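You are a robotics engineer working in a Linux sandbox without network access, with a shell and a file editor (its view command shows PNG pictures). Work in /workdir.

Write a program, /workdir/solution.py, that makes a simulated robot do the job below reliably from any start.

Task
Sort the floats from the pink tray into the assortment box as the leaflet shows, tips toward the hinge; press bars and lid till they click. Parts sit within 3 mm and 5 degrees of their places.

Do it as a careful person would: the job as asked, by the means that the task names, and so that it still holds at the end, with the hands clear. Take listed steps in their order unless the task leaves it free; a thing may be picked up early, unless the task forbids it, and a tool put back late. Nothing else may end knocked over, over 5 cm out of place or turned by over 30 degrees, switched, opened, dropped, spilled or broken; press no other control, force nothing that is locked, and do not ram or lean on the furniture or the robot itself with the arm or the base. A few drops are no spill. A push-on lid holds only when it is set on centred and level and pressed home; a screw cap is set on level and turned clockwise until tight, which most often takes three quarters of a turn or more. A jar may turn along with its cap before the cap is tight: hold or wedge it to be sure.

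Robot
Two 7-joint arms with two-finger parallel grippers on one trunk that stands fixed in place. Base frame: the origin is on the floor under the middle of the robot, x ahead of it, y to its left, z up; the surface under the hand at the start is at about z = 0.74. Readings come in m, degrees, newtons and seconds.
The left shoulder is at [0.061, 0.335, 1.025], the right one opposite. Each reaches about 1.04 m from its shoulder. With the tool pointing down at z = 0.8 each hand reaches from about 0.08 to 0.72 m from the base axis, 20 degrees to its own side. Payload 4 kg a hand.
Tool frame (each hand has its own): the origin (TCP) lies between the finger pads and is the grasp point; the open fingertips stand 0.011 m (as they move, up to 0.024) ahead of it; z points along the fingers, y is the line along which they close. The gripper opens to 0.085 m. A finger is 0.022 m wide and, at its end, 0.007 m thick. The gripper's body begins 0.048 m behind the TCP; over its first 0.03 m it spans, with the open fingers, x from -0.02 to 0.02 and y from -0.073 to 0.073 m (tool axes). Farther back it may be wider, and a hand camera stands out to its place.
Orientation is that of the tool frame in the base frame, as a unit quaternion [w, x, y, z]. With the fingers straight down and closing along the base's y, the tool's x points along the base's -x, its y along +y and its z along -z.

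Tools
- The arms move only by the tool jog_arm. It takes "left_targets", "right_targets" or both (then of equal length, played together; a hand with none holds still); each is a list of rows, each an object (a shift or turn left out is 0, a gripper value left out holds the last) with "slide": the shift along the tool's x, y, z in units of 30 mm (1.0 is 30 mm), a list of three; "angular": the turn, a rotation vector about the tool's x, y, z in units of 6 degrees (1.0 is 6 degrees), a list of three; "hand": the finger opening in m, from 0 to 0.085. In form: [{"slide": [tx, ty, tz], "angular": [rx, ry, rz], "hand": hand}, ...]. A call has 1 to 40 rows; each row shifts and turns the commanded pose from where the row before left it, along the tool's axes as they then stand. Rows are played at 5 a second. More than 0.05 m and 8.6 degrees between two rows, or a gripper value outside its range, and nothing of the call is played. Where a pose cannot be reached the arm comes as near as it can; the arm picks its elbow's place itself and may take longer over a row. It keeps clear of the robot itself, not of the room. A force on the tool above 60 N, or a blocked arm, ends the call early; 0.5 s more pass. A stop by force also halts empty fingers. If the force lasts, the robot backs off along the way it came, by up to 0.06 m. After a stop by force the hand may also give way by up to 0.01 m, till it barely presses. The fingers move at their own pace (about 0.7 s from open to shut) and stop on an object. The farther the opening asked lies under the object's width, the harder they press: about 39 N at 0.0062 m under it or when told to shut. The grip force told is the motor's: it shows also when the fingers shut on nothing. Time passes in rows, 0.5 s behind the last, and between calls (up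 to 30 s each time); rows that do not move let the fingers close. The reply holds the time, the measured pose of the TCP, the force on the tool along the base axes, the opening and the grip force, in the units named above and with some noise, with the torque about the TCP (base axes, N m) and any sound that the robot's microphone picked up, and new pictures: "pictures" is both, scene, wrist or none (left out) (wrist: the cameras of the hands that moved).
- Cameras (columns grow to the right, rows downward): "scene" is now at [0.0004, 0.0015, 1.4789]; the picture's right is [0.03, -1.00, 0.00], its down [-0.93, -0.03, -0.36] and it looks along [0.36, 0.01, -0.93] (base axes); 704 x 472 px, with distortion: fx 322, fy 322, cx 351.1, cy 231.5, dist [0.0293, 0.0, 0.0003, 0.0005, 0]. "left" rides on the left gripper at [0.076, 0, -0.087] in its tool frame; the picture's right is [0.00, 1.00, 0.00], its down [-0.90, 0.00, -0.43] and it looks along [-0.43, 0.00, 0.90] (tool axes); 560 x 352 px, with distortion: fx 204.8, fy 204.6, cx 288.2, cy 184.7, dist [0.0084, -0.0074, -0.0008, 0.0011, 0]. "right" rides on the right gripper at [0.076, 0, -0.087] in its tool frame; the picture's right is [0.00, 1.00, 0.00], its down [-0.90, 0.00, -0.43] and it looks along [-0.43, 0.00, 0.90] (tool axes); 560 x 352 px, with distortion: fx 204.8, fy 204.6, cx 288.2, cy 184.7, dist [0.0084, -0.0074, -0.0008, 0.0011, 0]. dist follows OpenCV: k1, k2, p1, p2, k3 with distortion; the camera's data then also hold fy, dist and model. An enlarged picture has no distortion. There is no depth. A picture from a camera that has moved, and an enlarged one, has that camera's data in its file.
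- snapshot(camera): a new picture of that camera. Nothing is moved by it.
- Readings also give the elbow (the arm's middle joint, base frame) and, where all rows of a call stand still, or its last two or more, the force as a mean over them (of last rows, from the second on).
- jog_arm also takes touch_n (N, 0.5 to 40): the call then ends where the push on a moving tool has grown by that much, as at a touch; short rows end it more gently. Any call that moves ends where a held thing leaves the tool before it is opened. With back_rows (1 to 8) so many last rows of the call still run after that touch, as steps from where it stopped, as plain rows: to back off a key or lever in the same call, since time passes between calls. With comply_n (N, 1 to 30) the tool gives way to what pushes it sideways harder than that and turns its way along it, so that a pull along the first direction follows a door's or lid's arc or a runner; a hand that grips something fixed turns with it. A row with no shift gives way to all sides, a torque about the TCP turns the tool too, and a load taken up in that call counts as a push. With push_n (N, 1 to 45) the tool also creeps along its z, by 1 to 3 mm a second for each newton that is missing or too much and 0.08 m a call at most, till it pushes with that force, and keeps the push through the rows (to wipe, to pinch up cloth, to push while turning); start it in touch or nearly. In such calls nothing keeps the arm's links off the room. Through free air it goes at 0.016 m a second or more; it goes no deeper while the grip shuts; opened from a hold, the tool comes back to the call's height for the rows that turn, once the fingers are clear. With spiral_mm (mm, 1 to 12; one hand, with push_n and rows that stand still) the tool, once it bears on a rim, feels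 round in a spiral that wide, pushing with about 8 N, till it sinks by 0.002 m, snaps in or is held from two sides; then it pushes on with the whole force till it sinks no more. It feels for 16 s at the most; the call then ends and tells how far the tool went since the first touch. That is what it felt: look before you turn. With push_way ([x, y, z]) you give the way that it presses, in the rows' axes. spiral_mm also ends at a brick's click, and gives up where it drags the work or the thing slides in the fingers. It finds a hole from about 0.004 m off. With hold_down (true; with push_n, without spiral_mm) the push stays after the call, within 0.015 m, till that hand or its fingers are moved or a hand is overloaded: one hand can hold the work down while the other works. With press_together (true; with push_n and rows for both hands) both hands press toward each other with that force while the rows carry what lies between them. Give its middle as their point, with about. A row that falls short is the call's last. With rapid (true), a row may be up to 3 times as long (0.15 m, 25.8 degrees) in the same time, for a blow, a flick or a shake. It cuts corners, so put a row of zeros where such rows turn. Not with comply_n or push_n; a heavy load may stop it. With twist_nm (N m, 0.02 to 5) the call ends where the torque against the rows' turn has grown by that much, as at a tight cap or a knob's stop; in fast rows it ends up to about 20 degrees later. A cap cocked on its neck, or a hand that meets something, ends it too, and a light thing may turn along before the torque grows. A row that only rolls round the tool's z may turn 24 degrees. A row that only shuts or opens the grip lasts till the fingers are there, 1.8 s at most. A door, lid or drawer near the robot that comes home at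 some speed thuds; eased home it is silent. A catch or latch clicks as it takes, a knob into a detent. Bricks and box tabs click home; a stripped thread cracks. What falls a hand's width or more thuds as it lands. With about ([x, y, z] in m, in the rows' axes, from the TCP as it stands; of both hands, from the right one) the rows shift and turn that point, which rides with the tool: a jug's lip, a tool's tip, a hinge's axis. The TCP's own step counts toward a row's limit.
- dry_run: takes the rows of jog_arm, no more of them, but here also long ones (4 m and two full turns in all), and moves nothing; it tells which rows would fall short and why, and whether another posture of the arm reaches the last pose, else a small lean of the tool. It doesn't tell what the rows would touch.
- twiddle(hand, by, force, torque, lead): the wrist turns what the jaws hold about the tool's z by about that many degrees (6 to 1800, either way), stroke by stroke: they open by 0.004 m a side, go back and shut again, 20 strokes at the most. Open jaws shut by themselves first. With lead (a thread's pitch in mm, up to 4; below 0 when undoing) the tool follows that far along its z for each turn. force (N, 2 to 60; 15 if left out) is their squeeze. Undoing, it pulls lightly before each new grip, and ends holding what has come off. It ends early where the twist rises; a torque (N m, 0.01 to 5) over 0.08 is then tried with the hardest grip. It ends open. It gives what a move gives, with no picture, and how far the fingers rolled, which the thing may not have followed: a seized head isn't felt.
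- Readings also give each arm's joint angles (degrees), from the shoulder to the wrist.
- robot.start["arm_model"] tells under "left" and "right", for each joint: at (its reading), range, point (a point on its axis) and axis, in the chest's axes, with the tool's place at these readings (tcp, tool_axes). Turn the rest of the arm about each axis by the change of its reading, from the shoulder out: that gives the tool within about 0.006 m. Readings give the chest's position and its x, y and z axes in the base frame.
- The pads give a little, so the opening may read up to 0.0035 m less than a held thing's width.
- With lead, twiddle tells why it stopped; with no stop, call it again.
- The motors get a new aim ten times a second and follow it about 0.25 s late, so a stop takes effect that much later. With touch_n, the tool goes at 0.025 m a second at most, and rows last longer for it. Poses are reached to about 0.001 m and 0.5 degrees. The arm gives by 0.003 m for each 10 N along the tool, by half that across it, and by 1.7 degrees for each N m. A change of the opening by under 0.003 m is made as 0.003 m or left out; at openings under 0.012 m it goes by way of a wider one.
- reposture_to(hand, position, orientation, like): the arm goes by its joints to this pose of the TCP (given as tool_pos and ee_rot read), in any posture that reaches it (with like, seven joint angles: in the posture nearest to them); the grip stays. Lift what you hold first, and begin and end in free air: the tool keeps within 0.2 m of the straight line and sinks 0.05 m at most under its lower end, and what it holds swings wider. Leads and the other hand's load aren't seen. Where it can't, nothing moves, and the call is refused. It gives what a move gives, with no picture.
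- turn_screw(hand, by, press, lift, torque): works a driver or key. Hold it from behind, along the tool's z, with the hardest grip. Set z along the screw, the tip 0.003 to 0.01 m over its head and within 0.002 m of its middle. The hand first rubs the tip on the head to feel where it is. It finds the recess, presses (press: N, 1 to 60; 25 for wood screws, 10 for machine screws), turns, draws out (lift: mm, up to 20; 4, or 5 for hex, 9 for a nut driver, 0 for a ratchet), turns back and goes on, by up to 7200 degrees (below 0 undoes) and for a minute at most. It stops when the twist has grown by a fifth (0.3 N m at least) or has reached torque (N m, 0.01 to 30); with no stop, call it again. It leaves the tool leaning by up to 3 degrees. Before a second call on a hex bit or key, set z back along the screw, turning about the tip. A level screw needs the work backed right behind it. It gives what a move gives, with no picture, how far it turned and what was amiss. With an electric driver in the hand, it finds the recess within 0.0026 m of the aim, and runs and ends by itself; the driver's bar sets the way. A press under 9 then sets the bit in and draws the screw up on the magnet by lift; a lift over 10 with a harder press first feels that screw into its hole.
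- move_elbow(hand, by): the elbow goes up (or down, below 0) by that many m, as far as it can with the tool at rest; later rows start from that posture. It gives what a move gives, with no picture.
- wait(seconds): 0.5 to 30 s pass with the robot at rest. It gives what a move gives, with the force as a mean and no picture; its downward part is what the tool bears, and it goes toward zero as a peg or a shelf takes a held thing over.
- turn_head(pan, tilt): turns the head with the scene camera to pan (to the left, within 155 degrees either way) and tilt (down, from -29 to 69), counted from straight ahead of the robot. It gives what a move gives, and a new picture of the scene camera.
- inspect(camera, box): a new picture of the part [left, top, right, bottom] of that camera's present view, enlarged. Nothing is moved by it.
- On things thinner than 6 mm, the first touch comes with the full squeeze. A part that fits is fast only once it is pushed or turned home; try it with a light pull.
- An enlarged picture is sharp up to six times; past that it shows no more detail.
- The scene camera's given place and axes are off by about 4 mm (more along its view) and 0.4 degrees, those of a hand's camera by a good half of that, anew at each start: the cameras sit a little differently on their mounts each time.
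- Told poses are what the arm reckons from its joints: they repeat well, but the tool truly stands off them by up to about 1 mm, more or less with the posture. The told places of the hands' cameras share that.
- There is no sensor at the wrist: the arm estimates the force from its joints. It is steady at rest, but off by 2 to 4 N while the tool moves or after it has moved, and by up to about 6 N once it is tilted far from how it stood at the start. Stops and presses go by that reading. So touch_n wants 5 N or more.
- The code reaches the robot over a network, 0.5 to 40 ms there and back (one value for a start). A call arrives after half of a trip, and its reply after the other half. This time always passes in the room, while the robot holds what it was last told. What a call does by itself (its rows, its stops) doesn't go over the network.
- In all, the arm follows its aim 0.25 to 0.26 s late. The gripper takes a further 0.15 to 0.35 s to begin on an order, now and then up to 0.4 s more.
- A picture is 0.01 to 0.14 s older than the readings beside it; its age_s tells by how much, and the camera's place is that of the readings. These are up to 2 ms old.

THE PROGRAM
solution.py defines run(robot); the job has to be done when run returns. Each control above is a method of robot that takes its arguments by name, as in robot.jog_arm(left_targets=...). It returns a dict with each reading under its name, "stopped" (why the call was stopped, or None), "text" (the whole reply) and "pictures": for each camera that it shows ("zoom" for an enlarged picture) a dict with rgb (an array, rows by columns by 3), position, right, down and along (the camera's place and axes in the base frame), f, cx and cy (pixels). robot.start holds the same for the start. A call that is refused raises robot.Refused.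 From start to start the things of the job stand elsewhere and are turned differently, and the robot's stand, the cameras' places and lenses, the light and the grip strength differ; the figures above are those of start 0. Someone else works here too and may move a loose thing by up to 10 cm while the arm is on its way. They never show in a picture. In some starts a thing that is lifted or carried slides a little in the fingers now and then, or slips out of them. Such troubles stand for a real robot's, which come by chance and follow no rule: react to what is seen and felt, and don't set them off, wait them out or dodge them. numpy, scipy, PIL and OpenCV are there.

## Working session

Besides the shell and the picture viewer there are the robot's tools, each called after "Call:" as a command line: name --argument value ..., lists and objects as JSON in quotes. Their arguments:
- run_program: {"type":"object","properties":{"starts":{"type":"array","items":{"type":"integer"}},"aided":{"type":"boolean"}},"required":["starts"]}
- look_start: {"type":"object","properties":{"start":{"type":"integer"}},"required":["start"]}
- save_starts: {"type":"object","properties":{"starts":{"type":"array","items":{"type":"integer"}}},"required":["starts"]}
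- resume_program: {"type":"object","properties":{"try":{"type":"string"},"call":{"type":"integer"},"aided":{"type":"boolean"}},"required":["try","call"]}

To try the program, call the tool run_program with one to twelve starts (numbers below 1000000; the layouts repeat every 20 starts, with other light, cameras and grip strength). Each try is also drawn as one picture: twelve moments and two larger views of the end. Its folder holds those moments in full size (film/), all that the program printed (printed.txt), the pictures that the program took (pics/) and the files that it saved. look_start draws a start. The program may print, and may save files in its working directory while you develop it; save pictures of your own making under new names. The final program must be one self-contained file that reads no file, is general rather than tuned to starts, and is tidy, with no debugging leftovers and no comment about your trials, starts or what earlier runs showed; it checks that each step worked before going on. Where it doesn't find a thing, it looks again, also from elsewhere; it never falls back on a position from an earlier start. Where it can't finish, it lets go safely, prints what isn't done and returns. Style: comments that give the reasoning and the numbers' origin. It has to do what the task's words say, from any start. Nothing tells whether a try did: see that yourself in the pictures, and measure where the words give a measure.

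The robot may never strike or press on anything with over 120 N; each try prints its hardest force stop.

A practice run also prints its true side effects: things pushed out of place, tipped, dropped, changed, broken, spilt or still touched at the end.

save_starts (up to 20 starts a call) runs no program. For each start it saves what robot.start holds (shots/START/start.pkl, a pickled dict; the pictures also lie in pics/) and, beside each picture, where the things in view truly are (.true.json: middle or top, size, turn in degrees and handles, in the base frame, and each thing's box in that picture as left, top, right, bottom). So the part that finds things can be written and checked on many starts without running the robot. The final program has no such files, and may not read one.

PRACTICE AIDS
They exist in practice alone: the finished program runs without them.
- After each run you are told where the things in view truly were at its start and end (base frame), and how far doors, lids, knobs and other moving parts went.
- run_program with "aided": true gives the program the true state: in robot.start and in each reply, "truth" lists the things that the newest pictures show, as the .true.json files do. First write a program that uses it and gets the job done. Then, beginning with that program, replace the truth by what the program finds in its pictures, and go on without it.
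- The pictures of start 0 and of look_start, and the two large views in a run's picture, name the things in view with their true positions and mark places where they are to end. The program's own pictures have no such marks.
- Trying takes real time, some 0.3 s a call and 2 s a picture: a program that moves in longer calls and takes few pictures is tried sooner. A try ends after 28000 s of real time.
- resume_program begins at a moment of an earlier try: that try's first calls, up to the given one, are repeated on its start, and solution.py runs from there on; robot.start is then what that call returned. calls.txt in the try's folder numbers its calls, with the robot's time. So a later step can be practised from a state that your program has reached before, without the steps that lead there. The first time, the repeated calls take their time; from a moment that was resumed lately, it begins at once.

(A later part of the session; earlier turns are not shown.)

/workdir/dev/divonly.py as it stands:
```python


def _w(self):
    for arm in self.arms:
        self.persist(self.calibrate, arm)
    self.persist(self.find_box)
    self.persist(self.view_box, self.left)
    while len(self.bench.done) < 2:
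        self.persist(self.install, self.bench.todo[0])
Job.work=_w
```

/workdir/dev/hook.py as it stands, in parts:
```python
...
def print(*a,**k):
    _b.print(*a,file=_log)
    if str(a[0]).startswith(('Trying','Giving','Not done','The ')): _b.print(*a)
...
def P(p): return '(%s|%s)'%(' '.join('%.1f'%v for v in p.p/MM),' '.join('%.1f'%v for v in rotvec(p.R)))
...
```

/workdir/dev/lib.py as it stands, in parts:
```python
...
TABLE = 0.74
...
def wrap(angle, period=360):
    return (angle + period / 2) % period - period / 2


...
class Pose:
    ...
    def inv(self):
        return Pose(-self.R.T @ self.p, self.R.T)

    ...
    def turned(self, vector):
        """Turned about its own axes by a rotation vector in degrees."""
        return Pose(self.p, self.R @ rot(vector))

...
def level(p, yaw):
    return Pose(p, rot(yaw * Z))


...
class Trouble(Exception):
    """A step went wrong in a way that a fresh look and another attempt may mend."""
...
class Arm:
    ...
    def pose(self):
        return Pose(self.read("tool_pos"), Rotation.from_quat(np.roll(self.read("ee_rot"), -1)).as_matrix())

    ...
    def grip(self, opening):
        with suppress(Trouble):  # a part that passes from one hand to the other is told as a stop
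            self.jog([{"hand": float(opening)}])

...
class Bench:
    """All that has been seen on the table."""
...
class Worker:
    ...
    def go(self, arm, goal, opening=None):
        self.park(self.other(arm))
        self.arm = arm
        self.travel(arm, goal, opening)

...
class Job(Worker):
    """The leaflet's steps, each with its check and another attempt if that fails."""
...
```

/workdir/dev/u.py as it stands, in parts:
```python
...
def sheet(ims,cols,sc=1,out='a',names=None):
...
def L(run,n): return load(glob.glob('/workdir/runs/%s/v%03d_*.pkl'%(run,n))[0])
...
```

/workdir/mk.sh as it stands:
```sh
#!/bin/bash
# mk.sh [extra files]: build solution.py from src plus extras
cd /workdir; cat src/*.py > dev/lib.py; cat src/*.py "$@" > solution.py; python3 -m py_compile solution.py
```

Call:
run_program --starts '[252,256,255,254]' --aided true

```text
start 252: the program ran to its end; ended at 309 s after 213 calls; force stops 0; side effects: none; picture: runs/059_start252/film.png
truly, at the start (base frame, m): assortment box middle [0.453, -0.001, 0.757], turned -88.0 degrees; big wooden float middle [0.573, 0.183, 0.751], turned -7.0 degrees; big wooden float middle [0.573, 0.293, 0.751], turned 13.0 degrees; big wooden float middle [0.4, 0.183, 0.751], turned -169.0 degrees; big pink float middle [0.573, 0.238, 0.75], turned 170.0 degrees; big pink float middle [0.573, 0.348, 0.75], turned -7.0 degrees; big pink float middle [0.401, 0.238, 0.75], turned 7.0 degrees; big lime float middle [0.488, 0.348, 0.751], turned 177.0 degrees; big lime float middle [0.402, 0.293, 0.751], turned 178.0 degrees; big lime float middle [0.4, 0.348, 0.751], turned -16.0 degrees; big orange float middle [0.485, 0.293, 0.753], turned -3.0 degrees; big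 orange float middle [0.485, 0.183, 0.753], turned -13.0 degrees; big orange float middle [0.485, 0.237, 0.753], turned 14.0 degrees; long divider middle [0.472, -0.195, 0.761], turned 0.0 degrees; short divider middle [0.472, -0.235, 0.761], turned 0.0 degrees; keeper bar middle [0.459, -0.415, 0.746], turned -163.0 degrees
truly, at the end (base frame, m): assortment box middle [0.455, -0.013, 0.757], turned -87.0 degrees; big wooden float middle [0.573, 0.183, 0.751], turned -7.0 degrees; big wooden float middle [0.573, 0.293, 0.751], turned 13.0 degrees; big wooden float middle [0.4, 0.183, 0.751], turned -169.0 degrees; big pink float middle [0.573, 0.238, 0.75], turned 170.0 degrees; big pink float middle [0.573, 0.348, 0.75], turned -7.0 degrees; big pink float middle [0.401, 0.238, 0.75], turned 7.0 degrees; big lime float middle [0.488, 0.348, 0.751], turned 177.0 degrees; big lime float middle [0.402, 0.293, 0.751], turned 178.0 degrees; big lime float middle [0.4, 0.348, 0.751], turned -16.0 degrees; big orange float middle [0.485, 0.293, 0.753], turned -3.0 degrees; big orange float middle [0.485, 0.183, 0.753], turned -13.0 degrees; big orange float middle [0.485, 0.237, 0.753], turned 14.0 degrees; long divider middle [0.455, -0.013, 0.756], turned 93.0 degrees; short divider middle [0.455, -0.013, 0.756], turned 3.0 degrees; keeper bar middle [0.459, -0.415, 0.746], turned -163.0 degrees
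l+0.0 [0] l-1.5 [0] l+1.5 [0] l+0.0 [0] l-1.5 [0] s-1.5 rub13 [13,13,13,13,13,0] s+0.0 [0] s+0.0 [0] s+1.5 [0] s+0.0 [0]

start 256: the program ran to its end; ended at 499 s after 347 calls; force stops 0; side effects: none; picture: runs/059_start256/film.png
truly, at the start (base frame, m): assortment box middle [0.43, 0.029, 0.757], turned -83.0 degrees; big wooden float middle [0.573, 0.232, 0.751], turned -7.0 degrees; big wooden float middle [0.573, 0.343, 0.751], turned 13.0 degrees; big wooden float middle [0.401, 0.232, 0.751], turned -169.0 degrees; big pink float middle [0.573, 0.288, 0.75], turned 170.0 degrees; big pink float middle [0.573, 0.397, 0.75], turned -7.0 degrees; big pink float middle [0.401, 0.288, 0.75], turned 7.0 degrees; big lime float middle [0.488, 0.397, 0.751], turned 177.0 degrees; big lime float middle [0.402, 0.342, 0.751], turned 178.0 degrees; big lime float middle [0.4, 0.398, 0.751], turned -16.0 degrees; big orange float middle [0.501, 0.339, 0.753], turned -106.0 degrees; big orange float middle [0.485, 0.233, 0.753], turned -13.0 degrees; big orange float middle [0.485, 0.287, 0.753], turned 14.0 degrees; long divider middle [0.472, -0.145, 0.761], turned 0.0 degrees; short divider middle [0.472, -0.185, 0.761], turned 0.0 degrees; keeper bar middle [0.449, -0.35, 0.746], turned -169.0 degrees
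truly, at the end (base frame, m): assortment box middle [0.427, 0.023, 0.757], turned -84.0 degrees; big wooden float middle [0.573, 0.232, 0.751], turned -7.0 degrees; big wooden float middle [0.573, 0.343, 0.751], turned 13.0 degrees; big wooden float middle [0.401, 0.232, 0.751], turned -169.0 degrees; big pink float middle [0.573, 0.288, 0.75], turned 170.0 degrees; big pink float middle [0.573, 0.397, 0.75], turned -7.0 degrees; big pink float middle [0.401, 0.288, 0.75], turned 7.0 degrees; big lime float middle [0.488, 0.397, 0.751], turned 177.0 degrees; big lime float middle [0.402, 0.342, 0.751], turned 178.0 degrees; big lime float middle [0.4, 0.398, 0.751], turned -16.0 degrees; big orange float middle [0.501, 0.339, 0.753], turned -106.0 degrees; big orange float middle [0.485, 0.233, 0.753], turned -13.0 degrees; big orange float middle [0.485, 0.287, 0.753], turned 14.0 degrees; long divider middle [0.427, 0.024, 0.756], turned 96.0 degrees; short divider middle [0.428, 0.023, 0.756], turned 6.0 degrees; keeper bar middle [0.449, -0.35, 0.746], turned -169.0 degrees
Trying again: the long divider does not go down into its place.
l+0.0 [1] l+1.5 rub12 [12,12,12,12,12,12,12,12,11,11,11,12,12] [10,10,12,12,9,12,12,11,12,9,7,7,6,6,5,5,5,5,2] l+0.0 [0] l-1.5 [0] l+1.5 [0] l+1.5 [0] s+0.0 [1] s-1.5 [1] s-1.5 [0] s+1.5 rub12 [1] s-1.5 [1]

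start 255: the program ran to its end; ended at 315 s after 222 calls; force stops 0; side effects: none; picture: runs/059_start255/film.png
truly, at the start (base frame, m): assortment box middle [0.536, -0.013, 0.757], turned -17.0 degrees; big wooden float middle [0.623, 0.182, 0.751], turned -7.0 degrees; big wooden float middle [0.623, 0.293, 0.751], turned 13.0 degrees; big wooden float middle [0.451, 0.182, 0.751], turned -169.0 degrees; big pink float middle [0.623, 0.238, 0.75], turned 170.0 degrees; big pink float middle [0.623, 0.347, 0.75], turned -7.0 degrees; big pink float middle [0.451, 0.238, 0.75], turned 7.0 degrees; big lime float middle [0.538, 0.347, 0.751], turned 177.0 degrees; big lime float middle [0.452, 0.292, 0.751], turned 178.0 degrees; big lime float middle [0.45, 0.348, 0.751], turned -16.0 degrees; big orange float middle [0.504, 0.286, 0.753], turned 85.0 degrees; big orange float middle [0.535, 0.183, 0.753], turned -13.0 degrees; big orange float middle [0.535, 0.237, 0.753], turned 14.0 degrees; long divider middle [0.522, -0.195, 0.761], turned 0.0 degrees; short divider middle [0.522, -0.235, 0.761], turned 0.0 degrees; keeper bar middle [0.528, -0.392, 0.75], turned -161.0 degrees
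truly, at the end (base frame, m): assortment box middle [0.554, -0.014, 0.757], turned -17.0 degrees; big wooden float middle [0.623, 0.182, 0.751], turned -7.0 degrees; big wooden float middle [0.623, 0.293, 0.751], turned 13.0 degrees; big wooden float middle [0.451, 0.182, 0.751], turned -169.0 degrees; big pink float middle [0.623, 0.238, 0.75], turned 170.0 degrees; big pink float middle [0.623, 0.347, 0.75], turned -7.0 degrees; big pink float middle [0.451, 0.238, 0.75], turned 7.0 degrees; big lime float middle [0.538, 0.347, 0.751], turned 177.0 degrees; big lime float middle [0.452, 0.292, 0.751], turned 178.0 degrees; big lime float middle [0.45, 0.348, 0.751], turned -16.0 degrees; big orange float middle [0.504, 0.286, 0.753], turned 85.0 degrees; big orange float middle [0.535, 0.183, 0.753], turned -13.0 degrees; big orange float middle [0.535, 0.237, 0.753], turned 14.0 degrees; long divider middle [0.555, -0.013, 0.756], turned 163.0 degrees; short divider middle [0.555, -0.013, 0.756], turned 73.0 degrees; keeper bar middle [0.528, -0.392, 0.75], turned -161.0 degrees
l+0.0 [2] l+1.5 [2] l+1.5 [1] l-1.5 [2] l-1.5 rub10 [1] s+1.5 [1] s+0.0 [2] s+0.0 [1] s+0.0 [1] s+0.0 [1]

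start 254: the program ran to its end; ended at 303 s after 217 calls; force stops 0; side effects: none; picture: runs/059_start254/film.png
truly, at the start (base frame, m): assortment box middle [0.331, 0.045, 0.757], turned -89.0 degrees; big wooden float middle [0.473, 0.232, 0.751], turned -7.0 degrees; big wooden float middle [0.473, 0.343, 0.751], turned 13.0 degrees; big wooden float middle [0.301, 0.232, 0.751], turned -169.0 degrees; big pink float middle [0.473, 0.288, 0.75], turned 170.0 degrees; big pink float middle [0.473, 0.397, 0.75], turned -7.0 degrees; big pink float middle [0.301, 0.288, 0.75], turned 7.0 degrees; big lime float middle [0.388, 0.397, 0.751], turned 177.0 degrees; big lime float middle [0.302, 0.342, 0.751], turned 178.0 degrees; big lime float middle [0.3, 0.398, 0.751], turned -16.0 degrees; big orange float middle [0.385, 0.343, 0.753], turned -3.0 degrees; big orange float middle [0.385, 0.233, 0.753], turned -13.0 degrees; big orange float middle [0.385, 0.287, 0.753], turned 14.0 degrees; long divider middle [0.372, -0.145, 0.761], turned 0.0 degrees; short divider middle [0.372, -0.185, 0.761], turned 0.0 degrees; keeper bar middle [0.261, -0.353, 0.746], turned 161.0 degrees
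truly, at the end (base frame, m): assortment box middle [0.332, 0.059, 0.757], turned -90.0 degrees; big wooden float middle [0.473, 0.232, 0.751], turned -7.0 degrees; big wooden float middle [0.473, 0.343, 0.751], turned 13.0 degrees; big wooden float middle [0.301, 0.232, 0.751], turned -169.0 degrees; big pink float middle [0.473, 0.288, 0.75], turned 170.0 degrees; big pink float middle [0.473, 0.397, 0.75], turned -7.0 degrees; big pink float middle [0.301, 0.288, 0.75], turned 7.0 degrees; big lime float middle [0.388, 0.397, 0.751], turned 177.0 degrees; big lime float middle [0.302, 0.342, 0.751], turned 178.0 degrees; big lime float middle [0.3, 0.398, 0.751], turned -16.0 degrees; big orange float middle [0.385, 0.343, 0.753], turned -3.0 degrees; big orange float middle [0.385, 0.233, 0.753], turned -13.0 degrees; big orange float middle [0.385, 0.287, 0.753], turned 14.0 degrees; long divider middle [0.333, 0.059, 0.756], turned -90.0 degrees; short divider middle [0.333, 0.059, 0.756], turned 0.0 degrees; keeper bar middle [0.261, -0.353, 0.746], turned 161.0 degrees
l+0.0 [1] l+1.5 [0] l+0.0 [1] l+0.0 [0] l-1.5 [0] s-1.5 [1] s-1.5 [1] s-1.5 [1] s+0.0 [1] s+1.5 rub14 [1]
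```

```bash
cd /workdir && awk '/- insert  0/{n++} n==2' runs/059_start256/log.txt | grep -v "view v" | sed "s/{'touch_n': 6}//; s/(right hand): touch//" | cut -c1-150 | head -18; echo; awk '/- insert  1/{n++} n==1' runs/059_start252/log.txt | grep -v "view v" | sed "s/{'touch_n': 6}//; s/(right hand): touch//" | cut -c1-150 | head -20
```

```text
 - insert  0 long divider #37 real 70
   jog#38 r 26  t64 [432.3   2.  826.6] y-83 w2.7 g33 F [-0.9  1.5 -0.1] j [ 73  49  54 -87]  
   jog#39 r 2  t65 [432.3   2.1 826.9] y-83 w2.7 g32 F [-0.9  1.6 -0.1] j [ 73  49  54 -87]  
   jog#40 r 2  t66 [432.1   2.  828.3] y-83 w2.7 g32 F [-0.8  0.4 -1.1] j [ 73  49  55 -87]  
  fit_box box (429.0 31.1 742.8|0.0 0.0 -83.5) 2.32 err [  1.    0.1 -14.2] -1
  load (-29.9 -0.0 25.7|180.0 -0.2 -0.2) change (0.1 -0.1 -0.0|0.0 0.0 0.1)
   jog#43 r 1  t66 [431.9   3.  828.1] y-84 w2.7 g32 F [-0.9 -0.8 -2. ] j [ 73  49  55 -88]  
   jog#44 r 5  t68 [431.5   4.9 821.2] y-84 w2.7 g32 F [-2.  -0.5 -0.1] j [ 71  48  53 -85]  
   jog#45 r 7  t70 [431.3   4.4 811.7] y-84 w2.7 g32 F [-0.3  1.1 -0.5] j [ 71  49  52 -84]  
   jog#46 r 4  t71 [432.3  -1.5 812. ] y-84 w2.7 g33 F [-1.1  2.3 -2.6] j [ 70  49  52 -83]  
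   jog#47 r 2  t72 [432.   -1.7 809.7] y-84 w2.7 g33 F [-1.1  1.5 -2.1] j [ 71  50  52 -84]  
   jog#48 r 2  t73 [433.1  -0.5 810.7] y-84 w2.7 g33 F [-2.4  0.   1.2] j [ 71  50  53 -85]  
   jog#49 r 2  t74 [431.8  -0.4 809.8] y-84 w2.7 g33 F [-1.7  1.4  1.5] j [ 72  50  53 -85]  
   jog#50 r 2  t75 [429.7   0.1 810. ] y-84 w2.7 g33 F [-0.8  2.3  1.2] j [ 72  50  53 -86]  
   jog#51 r 2  t76 [430.8  -0.4 809.4] y-84 w2.7 g33 F [-1.4  1.1  1.6] j [ 72  50  53 -85]  
   jog#52 r 16  t79 [431.1  -0.4 793.9] y-84 w2.7 g32 F [-1.9  1.6 -1.5] j [ 71  51  51 -85] stopped in row 15  
   jog#53 r 17  t83 [430.2  -0.2 793.5] y-84 w2.7 g33 F [-2.5  1.5  2. ] j [ 71  51  51 -85]  
   jog#54 r 8  t84 [429.9  -0.3 793.5] y-84 w2.7 g33 F [-0.8  1.9 -1.4] j [ 71  51  51 -85] stopped in row 4  

 - insert  1 short divider #116 real 237
   elbow [-3.1, 36.9, -22.6, 104.8, 19.7, 42.4, 149.9] [0.4886, -0.2358, 0.8216] 176.0
   jog#118 r 1  t177 [ 488.1 -236.2  847.4] y-180 w2.9 g33 F [ 0.  -2.3 -1.3] j [ -4  34 -24 151]  
   jog#119 r 8  t179 [459.7 -10.8 829.1] y-177 w2.9 g32 F [-0.3 -2.2 -1.4] j [ 25  43 -21 128]  
  fit_box box (444.8 -12.8 742.8|0.0 0.0 -87.4) 4.00 err [  0.8  -0.8 -14.2] -0
  load (15.5 -0.0 26.0|180.0 -0.1 0.0) change (-0.2 0.0 -0.0|-0.0 0.0 0.1)
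   jog#122 r 1  t180 [458.6 -12.9 829. ] y-177 w2.9 g33 F [ 1.1 -1.3  0.7] j [ 25  42 -21 128]  
   jog#123 r 5  t181 [456.8 -13.2 822.7] y-177 w2.9 g32 F [0.7 0.4 1.2] j [ 23  44 -22 131]  
   jog#124 r 7  t183 [457.1 -12.9 812.3] y-177 w2.9 g34 F [-0.8 -0.1  0.5] j [ 24  45 -22 130]  
   jog#125 r 5  t185 [463.4 -12.6 812.9] y-177 w2.9 g33 F [-2.6 -1.6 -1.7] j [ 23  46 -22 131]  
   jog#126 r 2  t186 [462.6 -13.4 811.3] y-178 w2.9 g32 F [-1.3  0.5  1. ] j [ 24  45 -21 129]  
   jog#127 r 2  t187 [461.8 -12.6 809.5] y-178 w2.9 g32 F [ 0.1 -0.9 -1.1] j [ 25  44 -21 128]  
   jog#128 r 2  t188 [461.8 -12.5 809.2] y-178 w2.9 g33 F [ 0.5 -1.1 -0.4] j [ 25  44 -21 128]  
   jog#129 r 2  t188 [460.9 -12.3 809.1] y-178 w2.9 g32 F [-0.1 -2.6 -1.2] j [ 25  44 -21 128]  
   jog#130 r 2  t189 [461.  -12.3 809.1] y-178 w2.9 g33 F [ 0.  -2.6 -1.2] j [ 25  44 -21 128]  
   jog#131 r 15  t192 [461.1 -12.8 795.3] y-178 w2.9 g33 F [-2.6  0.4  2.5] j [ 25  46 -20 127] stopped in row 11  
   jog#132 r 17  t196 [460.6 -12.5 795.3] y-177 w2.9 g32 F [0.1 0.7 4.9] j [ 25  46 -20 127]  
   jog#133 r 9  t197 [460.7 -12.5 795.3] y-178 w2.9 g33 F [-0.3  0.2  1.2] j [ 25  46 -20 127] stopped in row 4  
   jog#134 r 3  t199 [460.9 -12.1 797.2] y-178 w2.9 g32 F [-1.2  1.2 -1.2] j [ 25  46 -21 127]  
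   jog#135 r 11  t200 [461.4 -12.  795.3] y-178 w2.9 g32 F [-0.7  1.4  0.5] j [ 25  46 -21 127] stopped in row 5  
```

```bash
cd /workdir && cat > dev/leftrest.py <<'EOF'


_st={'drop':1,'fail':1}
_ins=Job.insert
def _i2(self,arm,place):
    if _st['drop']:
        _st['drop']=0; b=self.bench
        spot=level((b.box.p[0],b.box.p[1]-0.5,TABLE+0.03),0).turned(25*X)
        self.go(arm,min((spot.turned(t*Z)@arm.held.inv() for t in (0,180)),key=lambda p:abs(wrap(p.yaw-arm.pose.yaw))))
        arm.grip(0.05); arm.part=None; b.vacated=[]
        raise Trouble('test drop')
    return _ins(self,arm,place)
Job.insert=_i2
_fd=Job.feel_down
def _f2(self,arm,goal):
    if _st['fail'] and arm is self.left:
        _st['fail']=0; return False
    return _fd(self,arm,goal)
Job.feel_down=_f2
_pr=Bench.plan_rest
def _p(self,arm):
    r=_pr(self,arm); _b.print('rest',arm.side,P(r)); return r
Bench.plan_rest=_p
EOF
./mk.sh dev/hook.py dev/divonly.py dev/leftrest.py
```

```text
(no output)
```

Call:
run_program --starts '[249,251,242]' --aided true

```text
start 249: the program ran to its end; ended at 358 s after 187 calls; force stops 0; side effects: none; picture: runs/060_start249/film.png
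truly, at the start (base frame, m): assortment box middle [0.477, 0.037, 0.757], turned -87.0 degrees; big wooden float middle [0.614, 0.231, 0.751], turned -8.0 degrees; big wooden float middle [0.616, 0.341, 0.751], turned 12.0 degrees; big wooden float middle [0.441, 0.234, 0.751], turned -170.0 degrees; big pink float middle [0.614, 0.286, 0.75], turned 169.0 degrees; big pink float middle [0.617, 0.396, 0.75], turned -8.0 degrees; big pink float middle [0.443, 0.289, 0.75], turned 6.0 degrees; big lime float middle [0.531, 0.397, 0.751], turned 176.0 degrees; big lime float middle [0.444, 0.344, 0.751], turned 177.0 degrees; big lime float middle [0.444, 0.399, 0.751], turned -17.0 degrees; big orange float middle [0.528, 0.342, 0.753], turned -4.0 degrees; big orange float middle [0.526, 0.233, 0.753], turned -14.0 degrees; big orange float middle [0.527, 0.287, 0.753], turned 13.0 degrees; long divider middle [0.521, -0.14, 0.761], turned 0.0 degrees; short divider middle [0.521, -0.18, 0.761], turned 0.0 degrees; keeper bar middle [0.493, -0.371, 0.746], turned 108.0 degrees
truly, at the end (base frame, m): assortment box middle [0.477, 0.037, 0.757], turned -86.0 degrees; big wooden float middle [0.614, 0.231, 0.751], turned -8.0 degrees; big wooden float middle [0.616, 0.341, 0.751], turned 12.0 degrees; big wooden float middle [0.441, 0.234, 0.751], turned -170.0 degrees; big pink float middle [0.614, 0.286, 0.75], turned 169.0 degrees; big pink float middle [0.617, 0.396, 0.75], turned -8.0 degrees; big pink float middle [0.443, 0.289, 0.75], turned 6.0 degrees; big lime float middle [0.531, 0.397, 0.751], turned 176.0 degrees; big lime float middle [0.444, 0.344, 0.751], turned 177.0 degrees; big lime float middle [0.444, 0.399, 0.751], turned -17.0 degrees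; big orange float middle [0.528, 0.342, 0.753], turned -4.0 degrees; big orange float middle [0.526, 0.233, 0.753], turned -14.0 degrees; big orange float middle [0.527, 0.287, 0.753], turned 13.0 degrees; long divider middle [0.478, 0.037, 0.756], turned -86.0 degrees; short divider middle [0.477, 0.037, 0.756], turned 4.0 degrees; keeper bar middle [0.493, -0.371, 0.746], turned 108.0 degrees
Trying again: test drop.
rest left (538.7 526.9 753.5|0.0 0.0 0.0)
Trying again: the long divider does not go down into its place.
Not done: wooden float, wooden float, wooden float, pink float, pink float, pink float, lime float, lime float, lime float, orange float, orange float, orange float, keeper bar, keeper bar, keeper bar, keeper bar, lid

start 251: the program ran to its end; ended at 339 s after 181 calls; force stops 0; side effects: none; picture: runs/060_start251/film.png
truly, at the start (base frame, m): assortment box middle [0.326, 0.073, 0.757], turned -84.0 degrees; big wooden float middle [0.475, 0.281, 0.751], turned -8.0 degrees; big wooden float middle [0.477, 0.391, 0.751], turned 12.0 degrees; big wooden float middle [0.302, 0.284, 0.751], turned -170.0 degrees; big pink float middle [0.475, 0.336, 0.75], turned 169.0 degrees; big pink float middle [0.478, 0.446, 0.75], turned -8.0 degrees; big pink float middle [0.304, 0.339, 0.75], turned 6.0 degrees; big lime float middle [0.392, 0.447, 0.751], turned 176.0 degrees; big lime float middle [0.305, 0.394, 0.751], turned 177.0 degrees; big lime float middle [0.305, 0.449, 0.751], turned -17.0 degrees; big orange float middle [0.389, 0.392, 0.753], turned -4.0 degrees; big orange float middle [0.387, 0.283, 0.753], turned -14.0 degrees; big orange float middle [0.404, 0.336, 0.753], turned 40.0 degrees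; long divider middle [0.372, -0.095, 0.761], turned 0.0 degrees; short divider middle [0.372, -0.135, 0.761], turned 0.0 degrees; keeper bar middle [0.309, -0.323, 0.746], turned 158.0 degrees
truly, at the end (base frame, m): assortment box middle [0.325, 0.067, 0.757], turned -84.0 degrees; big wooden float middle [0.475, 0.281, 0.751], turned -8.0 degrees; big wooden float middle [0.477, 0.391, 0.751], turned 12.0 degrees; big wooden float middle [0.302, 0.284, 0.751], turned -170.0 degrees; big pink float middle [0.475, 0.336, 0.75], turned 169.0 degrees; big pink float middle [0.478, 0.446, 0.75], turned -8.0 degrees; big pink float middle [0.304, 0.339, 0.75], turned 6.0 degrees; big lime float middle [0.392, 0.447, 0.751], turned 176.0 degrees; big lime float middle [0.305, 0.394, 0.751], turned 177.0 degrees; big lime float middle [0.305, 0.449, 0.751], turned -17.0 degrees; big orange float middle [0.389, 0.392, 0.753], turned -4.0 degrees; big orange float middle [0.387, 0.283, 0.753], turned -14.0 degrees; big orange float middle [0.404, 0.336, 0.753], turned 40.0 degrees; long divider middle [0.325, 0.067, 0.756], turned -84.0 degrees; short divider middle [0.325, 0.067, 0.756], turned 6.0 degrees; keeper bar middle [0.309, -0.323, 0.746], turned 158.0 degrees
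Trying again: test drop.
rest left (394.5 575.8 753.5|0.0 0.0 0.0)
Trying again: the long divider does not go down into its place.
Not done: wooden float, wooden float, wooden float, pink float, pink float, pink float, lime float, lime float, lime float, orange float, orange float, orange float, keeper bar, keeper bar, keeper bar, keeper bar, lid

start 242: the program ran to its end; ended at 1955 s after 1233 calls; force stops 0; side effects: none; picture: runs/060_start242/film.png
truly, at the start (base frame, m): assortment box middle [0.472, 0.11, 0.757], turned 9.0 degrees; big wooden float middle [0.573, 0.282, 0.751], turned -7.0 degrees; big wooden float middle [0.573, 0.393, 0.751], turned 13.0 degrees; big wooden float middle [0.401, 0.282, 0.751], turned -169.0 degrees; big pink float middle [0.573, 0.338, 0.75], turned 170.0 degrees; big pink float middle [0.573, 0.447, 0.75], turned -7.0 degrees; big pink float middle [0.401, 0.338, 0.75], turned 7.0 degrees; big lime float middle [0.488, 0.447, 0.751], turned 177.0 degrees; big lime float middle [0.402, 0.392, 0.751], turned 178.0 degrees; big lime float middle [0.4, 0.448, 0.751], turned -16.0 degrees; big orange float middle [0.485, 0.393, 0.753], turned -3.0 degrees; big orange float middle [0.485, 0.283, 0.753], turned -13.0 degrees; big orange float middle [0.485, 0.337, 0.753], turned 14.0 degrees; long divider middle [0.472, -0.095, 0.761], turned 0.0 degrees; short divider middle [0.472, -0.135, 0.761], turned 0.0 degrees; keeper bar middle [0.417, -0.394, 0.746], turned 83.0 degrees
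truly, at the end (base frame, m): assortment box middle [0.443, 0.143, 0.757], turned 3.0 degrees; big wooden float middle [0.574, 0.286, 0.751], turned -6.0 degrees; big wooden float middle [0.573, 0.396, 0.751], turned 13.0 degrees; big wooden float middle [0.401, 0.285, 0.751], turned -169.0 degrees; big pink float middle [0.573, 0.341, 0.75], turned 171.0 degrees; big pink float middle [0.573, 0.451, 0.75], turned -6.0 degrees; big pink float middle [0.402, 0.34, 0.75], turned 8.0 degrees; big lime float middle [0.487, 0.451, 0.751], turned 178.0 degrees; big lime float middle [0.401, 0.395, 0.751], turned 178.0 degrees; big lime float middle [0.4, 0.45, 0.751], turned -15.0 degrees; big orange float middle [0.486, 0.395, 0.753], turned -1.0 degrees; big orange float middle [0.487, 0.285, 0.753], turned -11.0 degrees; big orange float middle [0.487, 0.34, 0.753], turned 17.0 degrees; long divider middle [0.443, 0.143, 0.756], turned 3.0 degrees; short divider middle [0.473, -0.129, 0.77], turned 174.0 degrees; keeper bar middle [0.417, -0.394, 0.746], turned 83.0 degrees
Trying again: test drop.
Trying again: the long divider has slipped from the fingers.
rest right (472.4 -135.3 762.0|0.0 0.0 -0.2)
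Trying again: the short divider does not go down into its place.
rest right (473.0 -135.5 762.1|0.0 0.0 -0.2)
Trying again: the short divider has slipped from the fingers.
rest right (469.7 -127.7 771.2|0.0 0.0 -3.7)
Trying again: the short divider does not go down into its place.
rest right (469.7 -127.7 771.2|0.0 0.0 -3.7)
Trying again: the short divider does not go down into its place.
rest right (469.7 -127.7 771.2|0.0 0.0 -3.7)
Trying again: the short divider does not go down into its place.
rest right (470.6 -128.1 771.7|0.0 0.0 -4.5)
Trying again: the short divider does not go down into its place.
rest right (470.6 -128.1 771.7|0.0 0.0 -4.5)
Trying again: the short divider does not go down into its place.
rest right (472.5 -128.0 772.1|0.0 0.0 -4.4)
Trying again: the short divider does not go down into its place.
rest right (472.5 -128.0 772.1|0.0 0.0 -4.4)
Trying again: the short divider has slipped from the fingers.
rest left (472.5 -128.0 772.1|0.0 0.0 -4.4)
Trying again: the short divider does not go down into its place.
rest right (472.5 -128.0 772.1|0.0 0.0 -4.4)
Trying again: the short divider does not go down into its place.
rest right (472.5 -128.0 772.1|0.0 0.0 -4.4)
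Trying again: the short divider does not go down into its place.
rest right (471.6 -128.3 771.7|0.0 0.0 -5.0)
Trying again: the short divider does not go down into its place.
rest right (472.2 -128.5 772.0|0.0 0.0 -5.7)
Trying again: the short divider does not go down into its place.
rest right (472.2 -128.5 772.0|0.0 0.0 -5.7)
Trying again: the short divider does not go down into its place.
Giving up: a step keeps failing.
Not done: short divider, wooden float, wooden float, wooden float, pink float, pink float, pink float, lime float, lime float, lime float, orange float, orange float, orange float, keeper bar, keeper bar, keeper bar, keeper bar, lid
```

```bash
cd /workdir && grep -v "jog#\|elbow\|seen -\|fit_box\|keeper" runs/060_start242/log.txt | sed -n '/test drop/,/does not go down/p' | cut -c1-140 | head -70
```

```text
Trying again: test drop.
== install 0 long divider #33 real 73
 - check_box 0 long divider #33 real 73
  view v010_view_box
  view v011_view_box
  view v012_scene
  view v013_scene
  view v014_scene
   seen + short divider (467.1 -133.1 770.5|-1.9 -0.0 -179.9) 0.94 err [-4.9  1.9  9.5] 0
   seen + long divider* (471.6 -394.4 750.6|-6.1 -4.0 -178.5) 0.98 err [1.6 1.6 0.6] 0
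   seen + short divider (474.6 -135.4 758.8|-0.0 -0.0 -179.7) 0.94 err [ 2.6 -0.4 -2.2] 0
  view v015_peer
   seen + long divider* (470.0 -395.4 750.0|-6.7 1.9 -179.2) 1.00 err [-0.   0.6  0. ] -0
  grasp ('(-38.0 -0.0 22.8|0.0 180.0 0.0)', 39, True, 1.0)
  view v016_pick
  fit pick long divider* (470.0 -395.5 750.3|-6.7 1.9 -179.2) 1.00 d (0.0 0.1 0.3|-0.0 -0.0 0.0) err [-0.   0.5  0.3] -0
  fit pick long divider* (470.0 -395.5 750.3|-6.7 1.9 -179.2) 1.00 d (0.0 -0.0 0.0|-0.0 0.0 0.0) err [-0.   0.5  0.3] -0
 - hand_over  #56 real 116
  view v017_measure_load
  load (-38.2 -0.1 17.1|-0.2 179.8 0.0) change (-0.3 -0.1 -0.2|-0.0 -0.1 -0.1)
 - insert  0 long divider #70 real 159
Trying again: the long divider has slipped from the fingers.
== install 0 long divider #72 real 167
 - check_box 0 long divider #72 real 167
  view v018_view_box
   seen + long divider (473.9 101.3 755.6|2.3 -26.0 -169.5) 0.82 err [-0.1  1.3 -0.4] -0
  view v019_view_box
   seen + long divider (473.4 105.1 755.8|0.3 0.0 -171.3) 0.86 err [-0.6  5.1 -0.2] -0
  view v020_peer
   seen + long divider (472.9 104.5 756.1|-0.0 -0.0 -171.5) 0.93 err [-1.1  4.5  0.1] -0
  grasp ('(30.0 0.0 25.5|180.0 0.0 0.0)', 15, True, 0.0)
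  view v021_pick
  fit pick long divider (473.2 104.2 755.9|-0.3 -0.0 -171.4) 0.93 d (-0.2 0.3 -0.2|0.0 -0.2 0.0) err [-0.8  4.2 -0.1] -0
  fit pick long divider (473.2 104.1 755.9|-0.3 -0.0 -171.5) 0.88 d (-0.0 0.1 0.0|0.0 0.0 -0.0) err [-0.8  4.1 -0.1] -0
 - insert  0 long divider #91 real 204
  view v022_insert
  view v023_measure_load
  load (-30.8 0.1 25.6|-180.0 -0.1 -0.2) change (0.1 -0.1 -0.0|0.0 0.1 -0.0)
  press False -0.4
== install 1 short divider #114 real 251
  view v024_peer
   seen + short divider (471.7 -135.8 761.0|-0.1 0.0 179.9) 0.97 err [-0.3 -0.8  0. ] -0
  grasp ('(-16.0 0.0 25.5|180.0 0.0 0.0)', 15, True, 0.0)
  view v025_pick
  fit pick short divider (472.4 -135.3 762.0|1.1 0.0 179.8) 0.91 d (-0.7 -0.4 1.0|0.0 -0.8 -0.2) err [ 0.4 -0.3  1. ] -0
  fit pick short divider (472.4 -135.3 762.0|1.1 0.0 179.8) 0.98 d (-0.0 -0.1 0.0|-0.0 -0.0 0.1) err [ 0.4 -0.3  1. ] -0
 - insert  1 short divider #124 real 270
  view v026_insert
  view v027_measure_load
  load (14.6 0.1 25.8|-180.0 0.0 -0.4) change (-0.3 -0.1 -0.0|0.0 0.0 0.0)
 - put_back  #178 real 407
Trying again: the short divider does not go down into its place.
```

```bash
cd /workdir/dev && python3 - <<'EOF'
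from u import *
ns=(15,16,17,20,23,26)
sheet([L('060_start242',n).rgb for n in ns],3,0.85,names=ns)
EOF
grep "touch_n" ../runs/060_start242/log.txt | awk -F'#' '{split($2,a," "); if(a[1]>124&&a[1]<178) print}' | cut -c1-75 | head -8
```

```text
   jog#138 r 15 {'touch_n': 6} t262 [466.2 128.6 795.9] y-82 w2.9 g31 F [2.
   jog#140 r 9 {'touch_n': 6} t267 [465.4 127.8 795.7] y-82 w2.9 g31 F [1.3
   jog#144 r 12 {'touch_n': 6} t272 [465.6 127.6 795.8] y-82 w2.9 g30 F [0.
   jog#148 r 12 {'touch_n': 6} t276 [466.7 128.9 795.8] y-82 w2.9 g30 F [0.
   jog#150 r 12 {'touch_n': 6} t279 [465.9 128.9 795.7] y-82 w2.9 g30 F [0.
   jog#152 r 12 {'touch_n': 6} t282 [464.5 128.  795.7] y-82 w2.9 g31 F [ 1
   jog#154 r 12 {'touch_n': 6} t285 [467.  127.5 796. ] y-82 w2.9 g30 F [0.
   jog#158 r 12 {'touch_n': 6} t289 [466.7 129.3 795.7] y-82 w2.9 g31 F [0.
```

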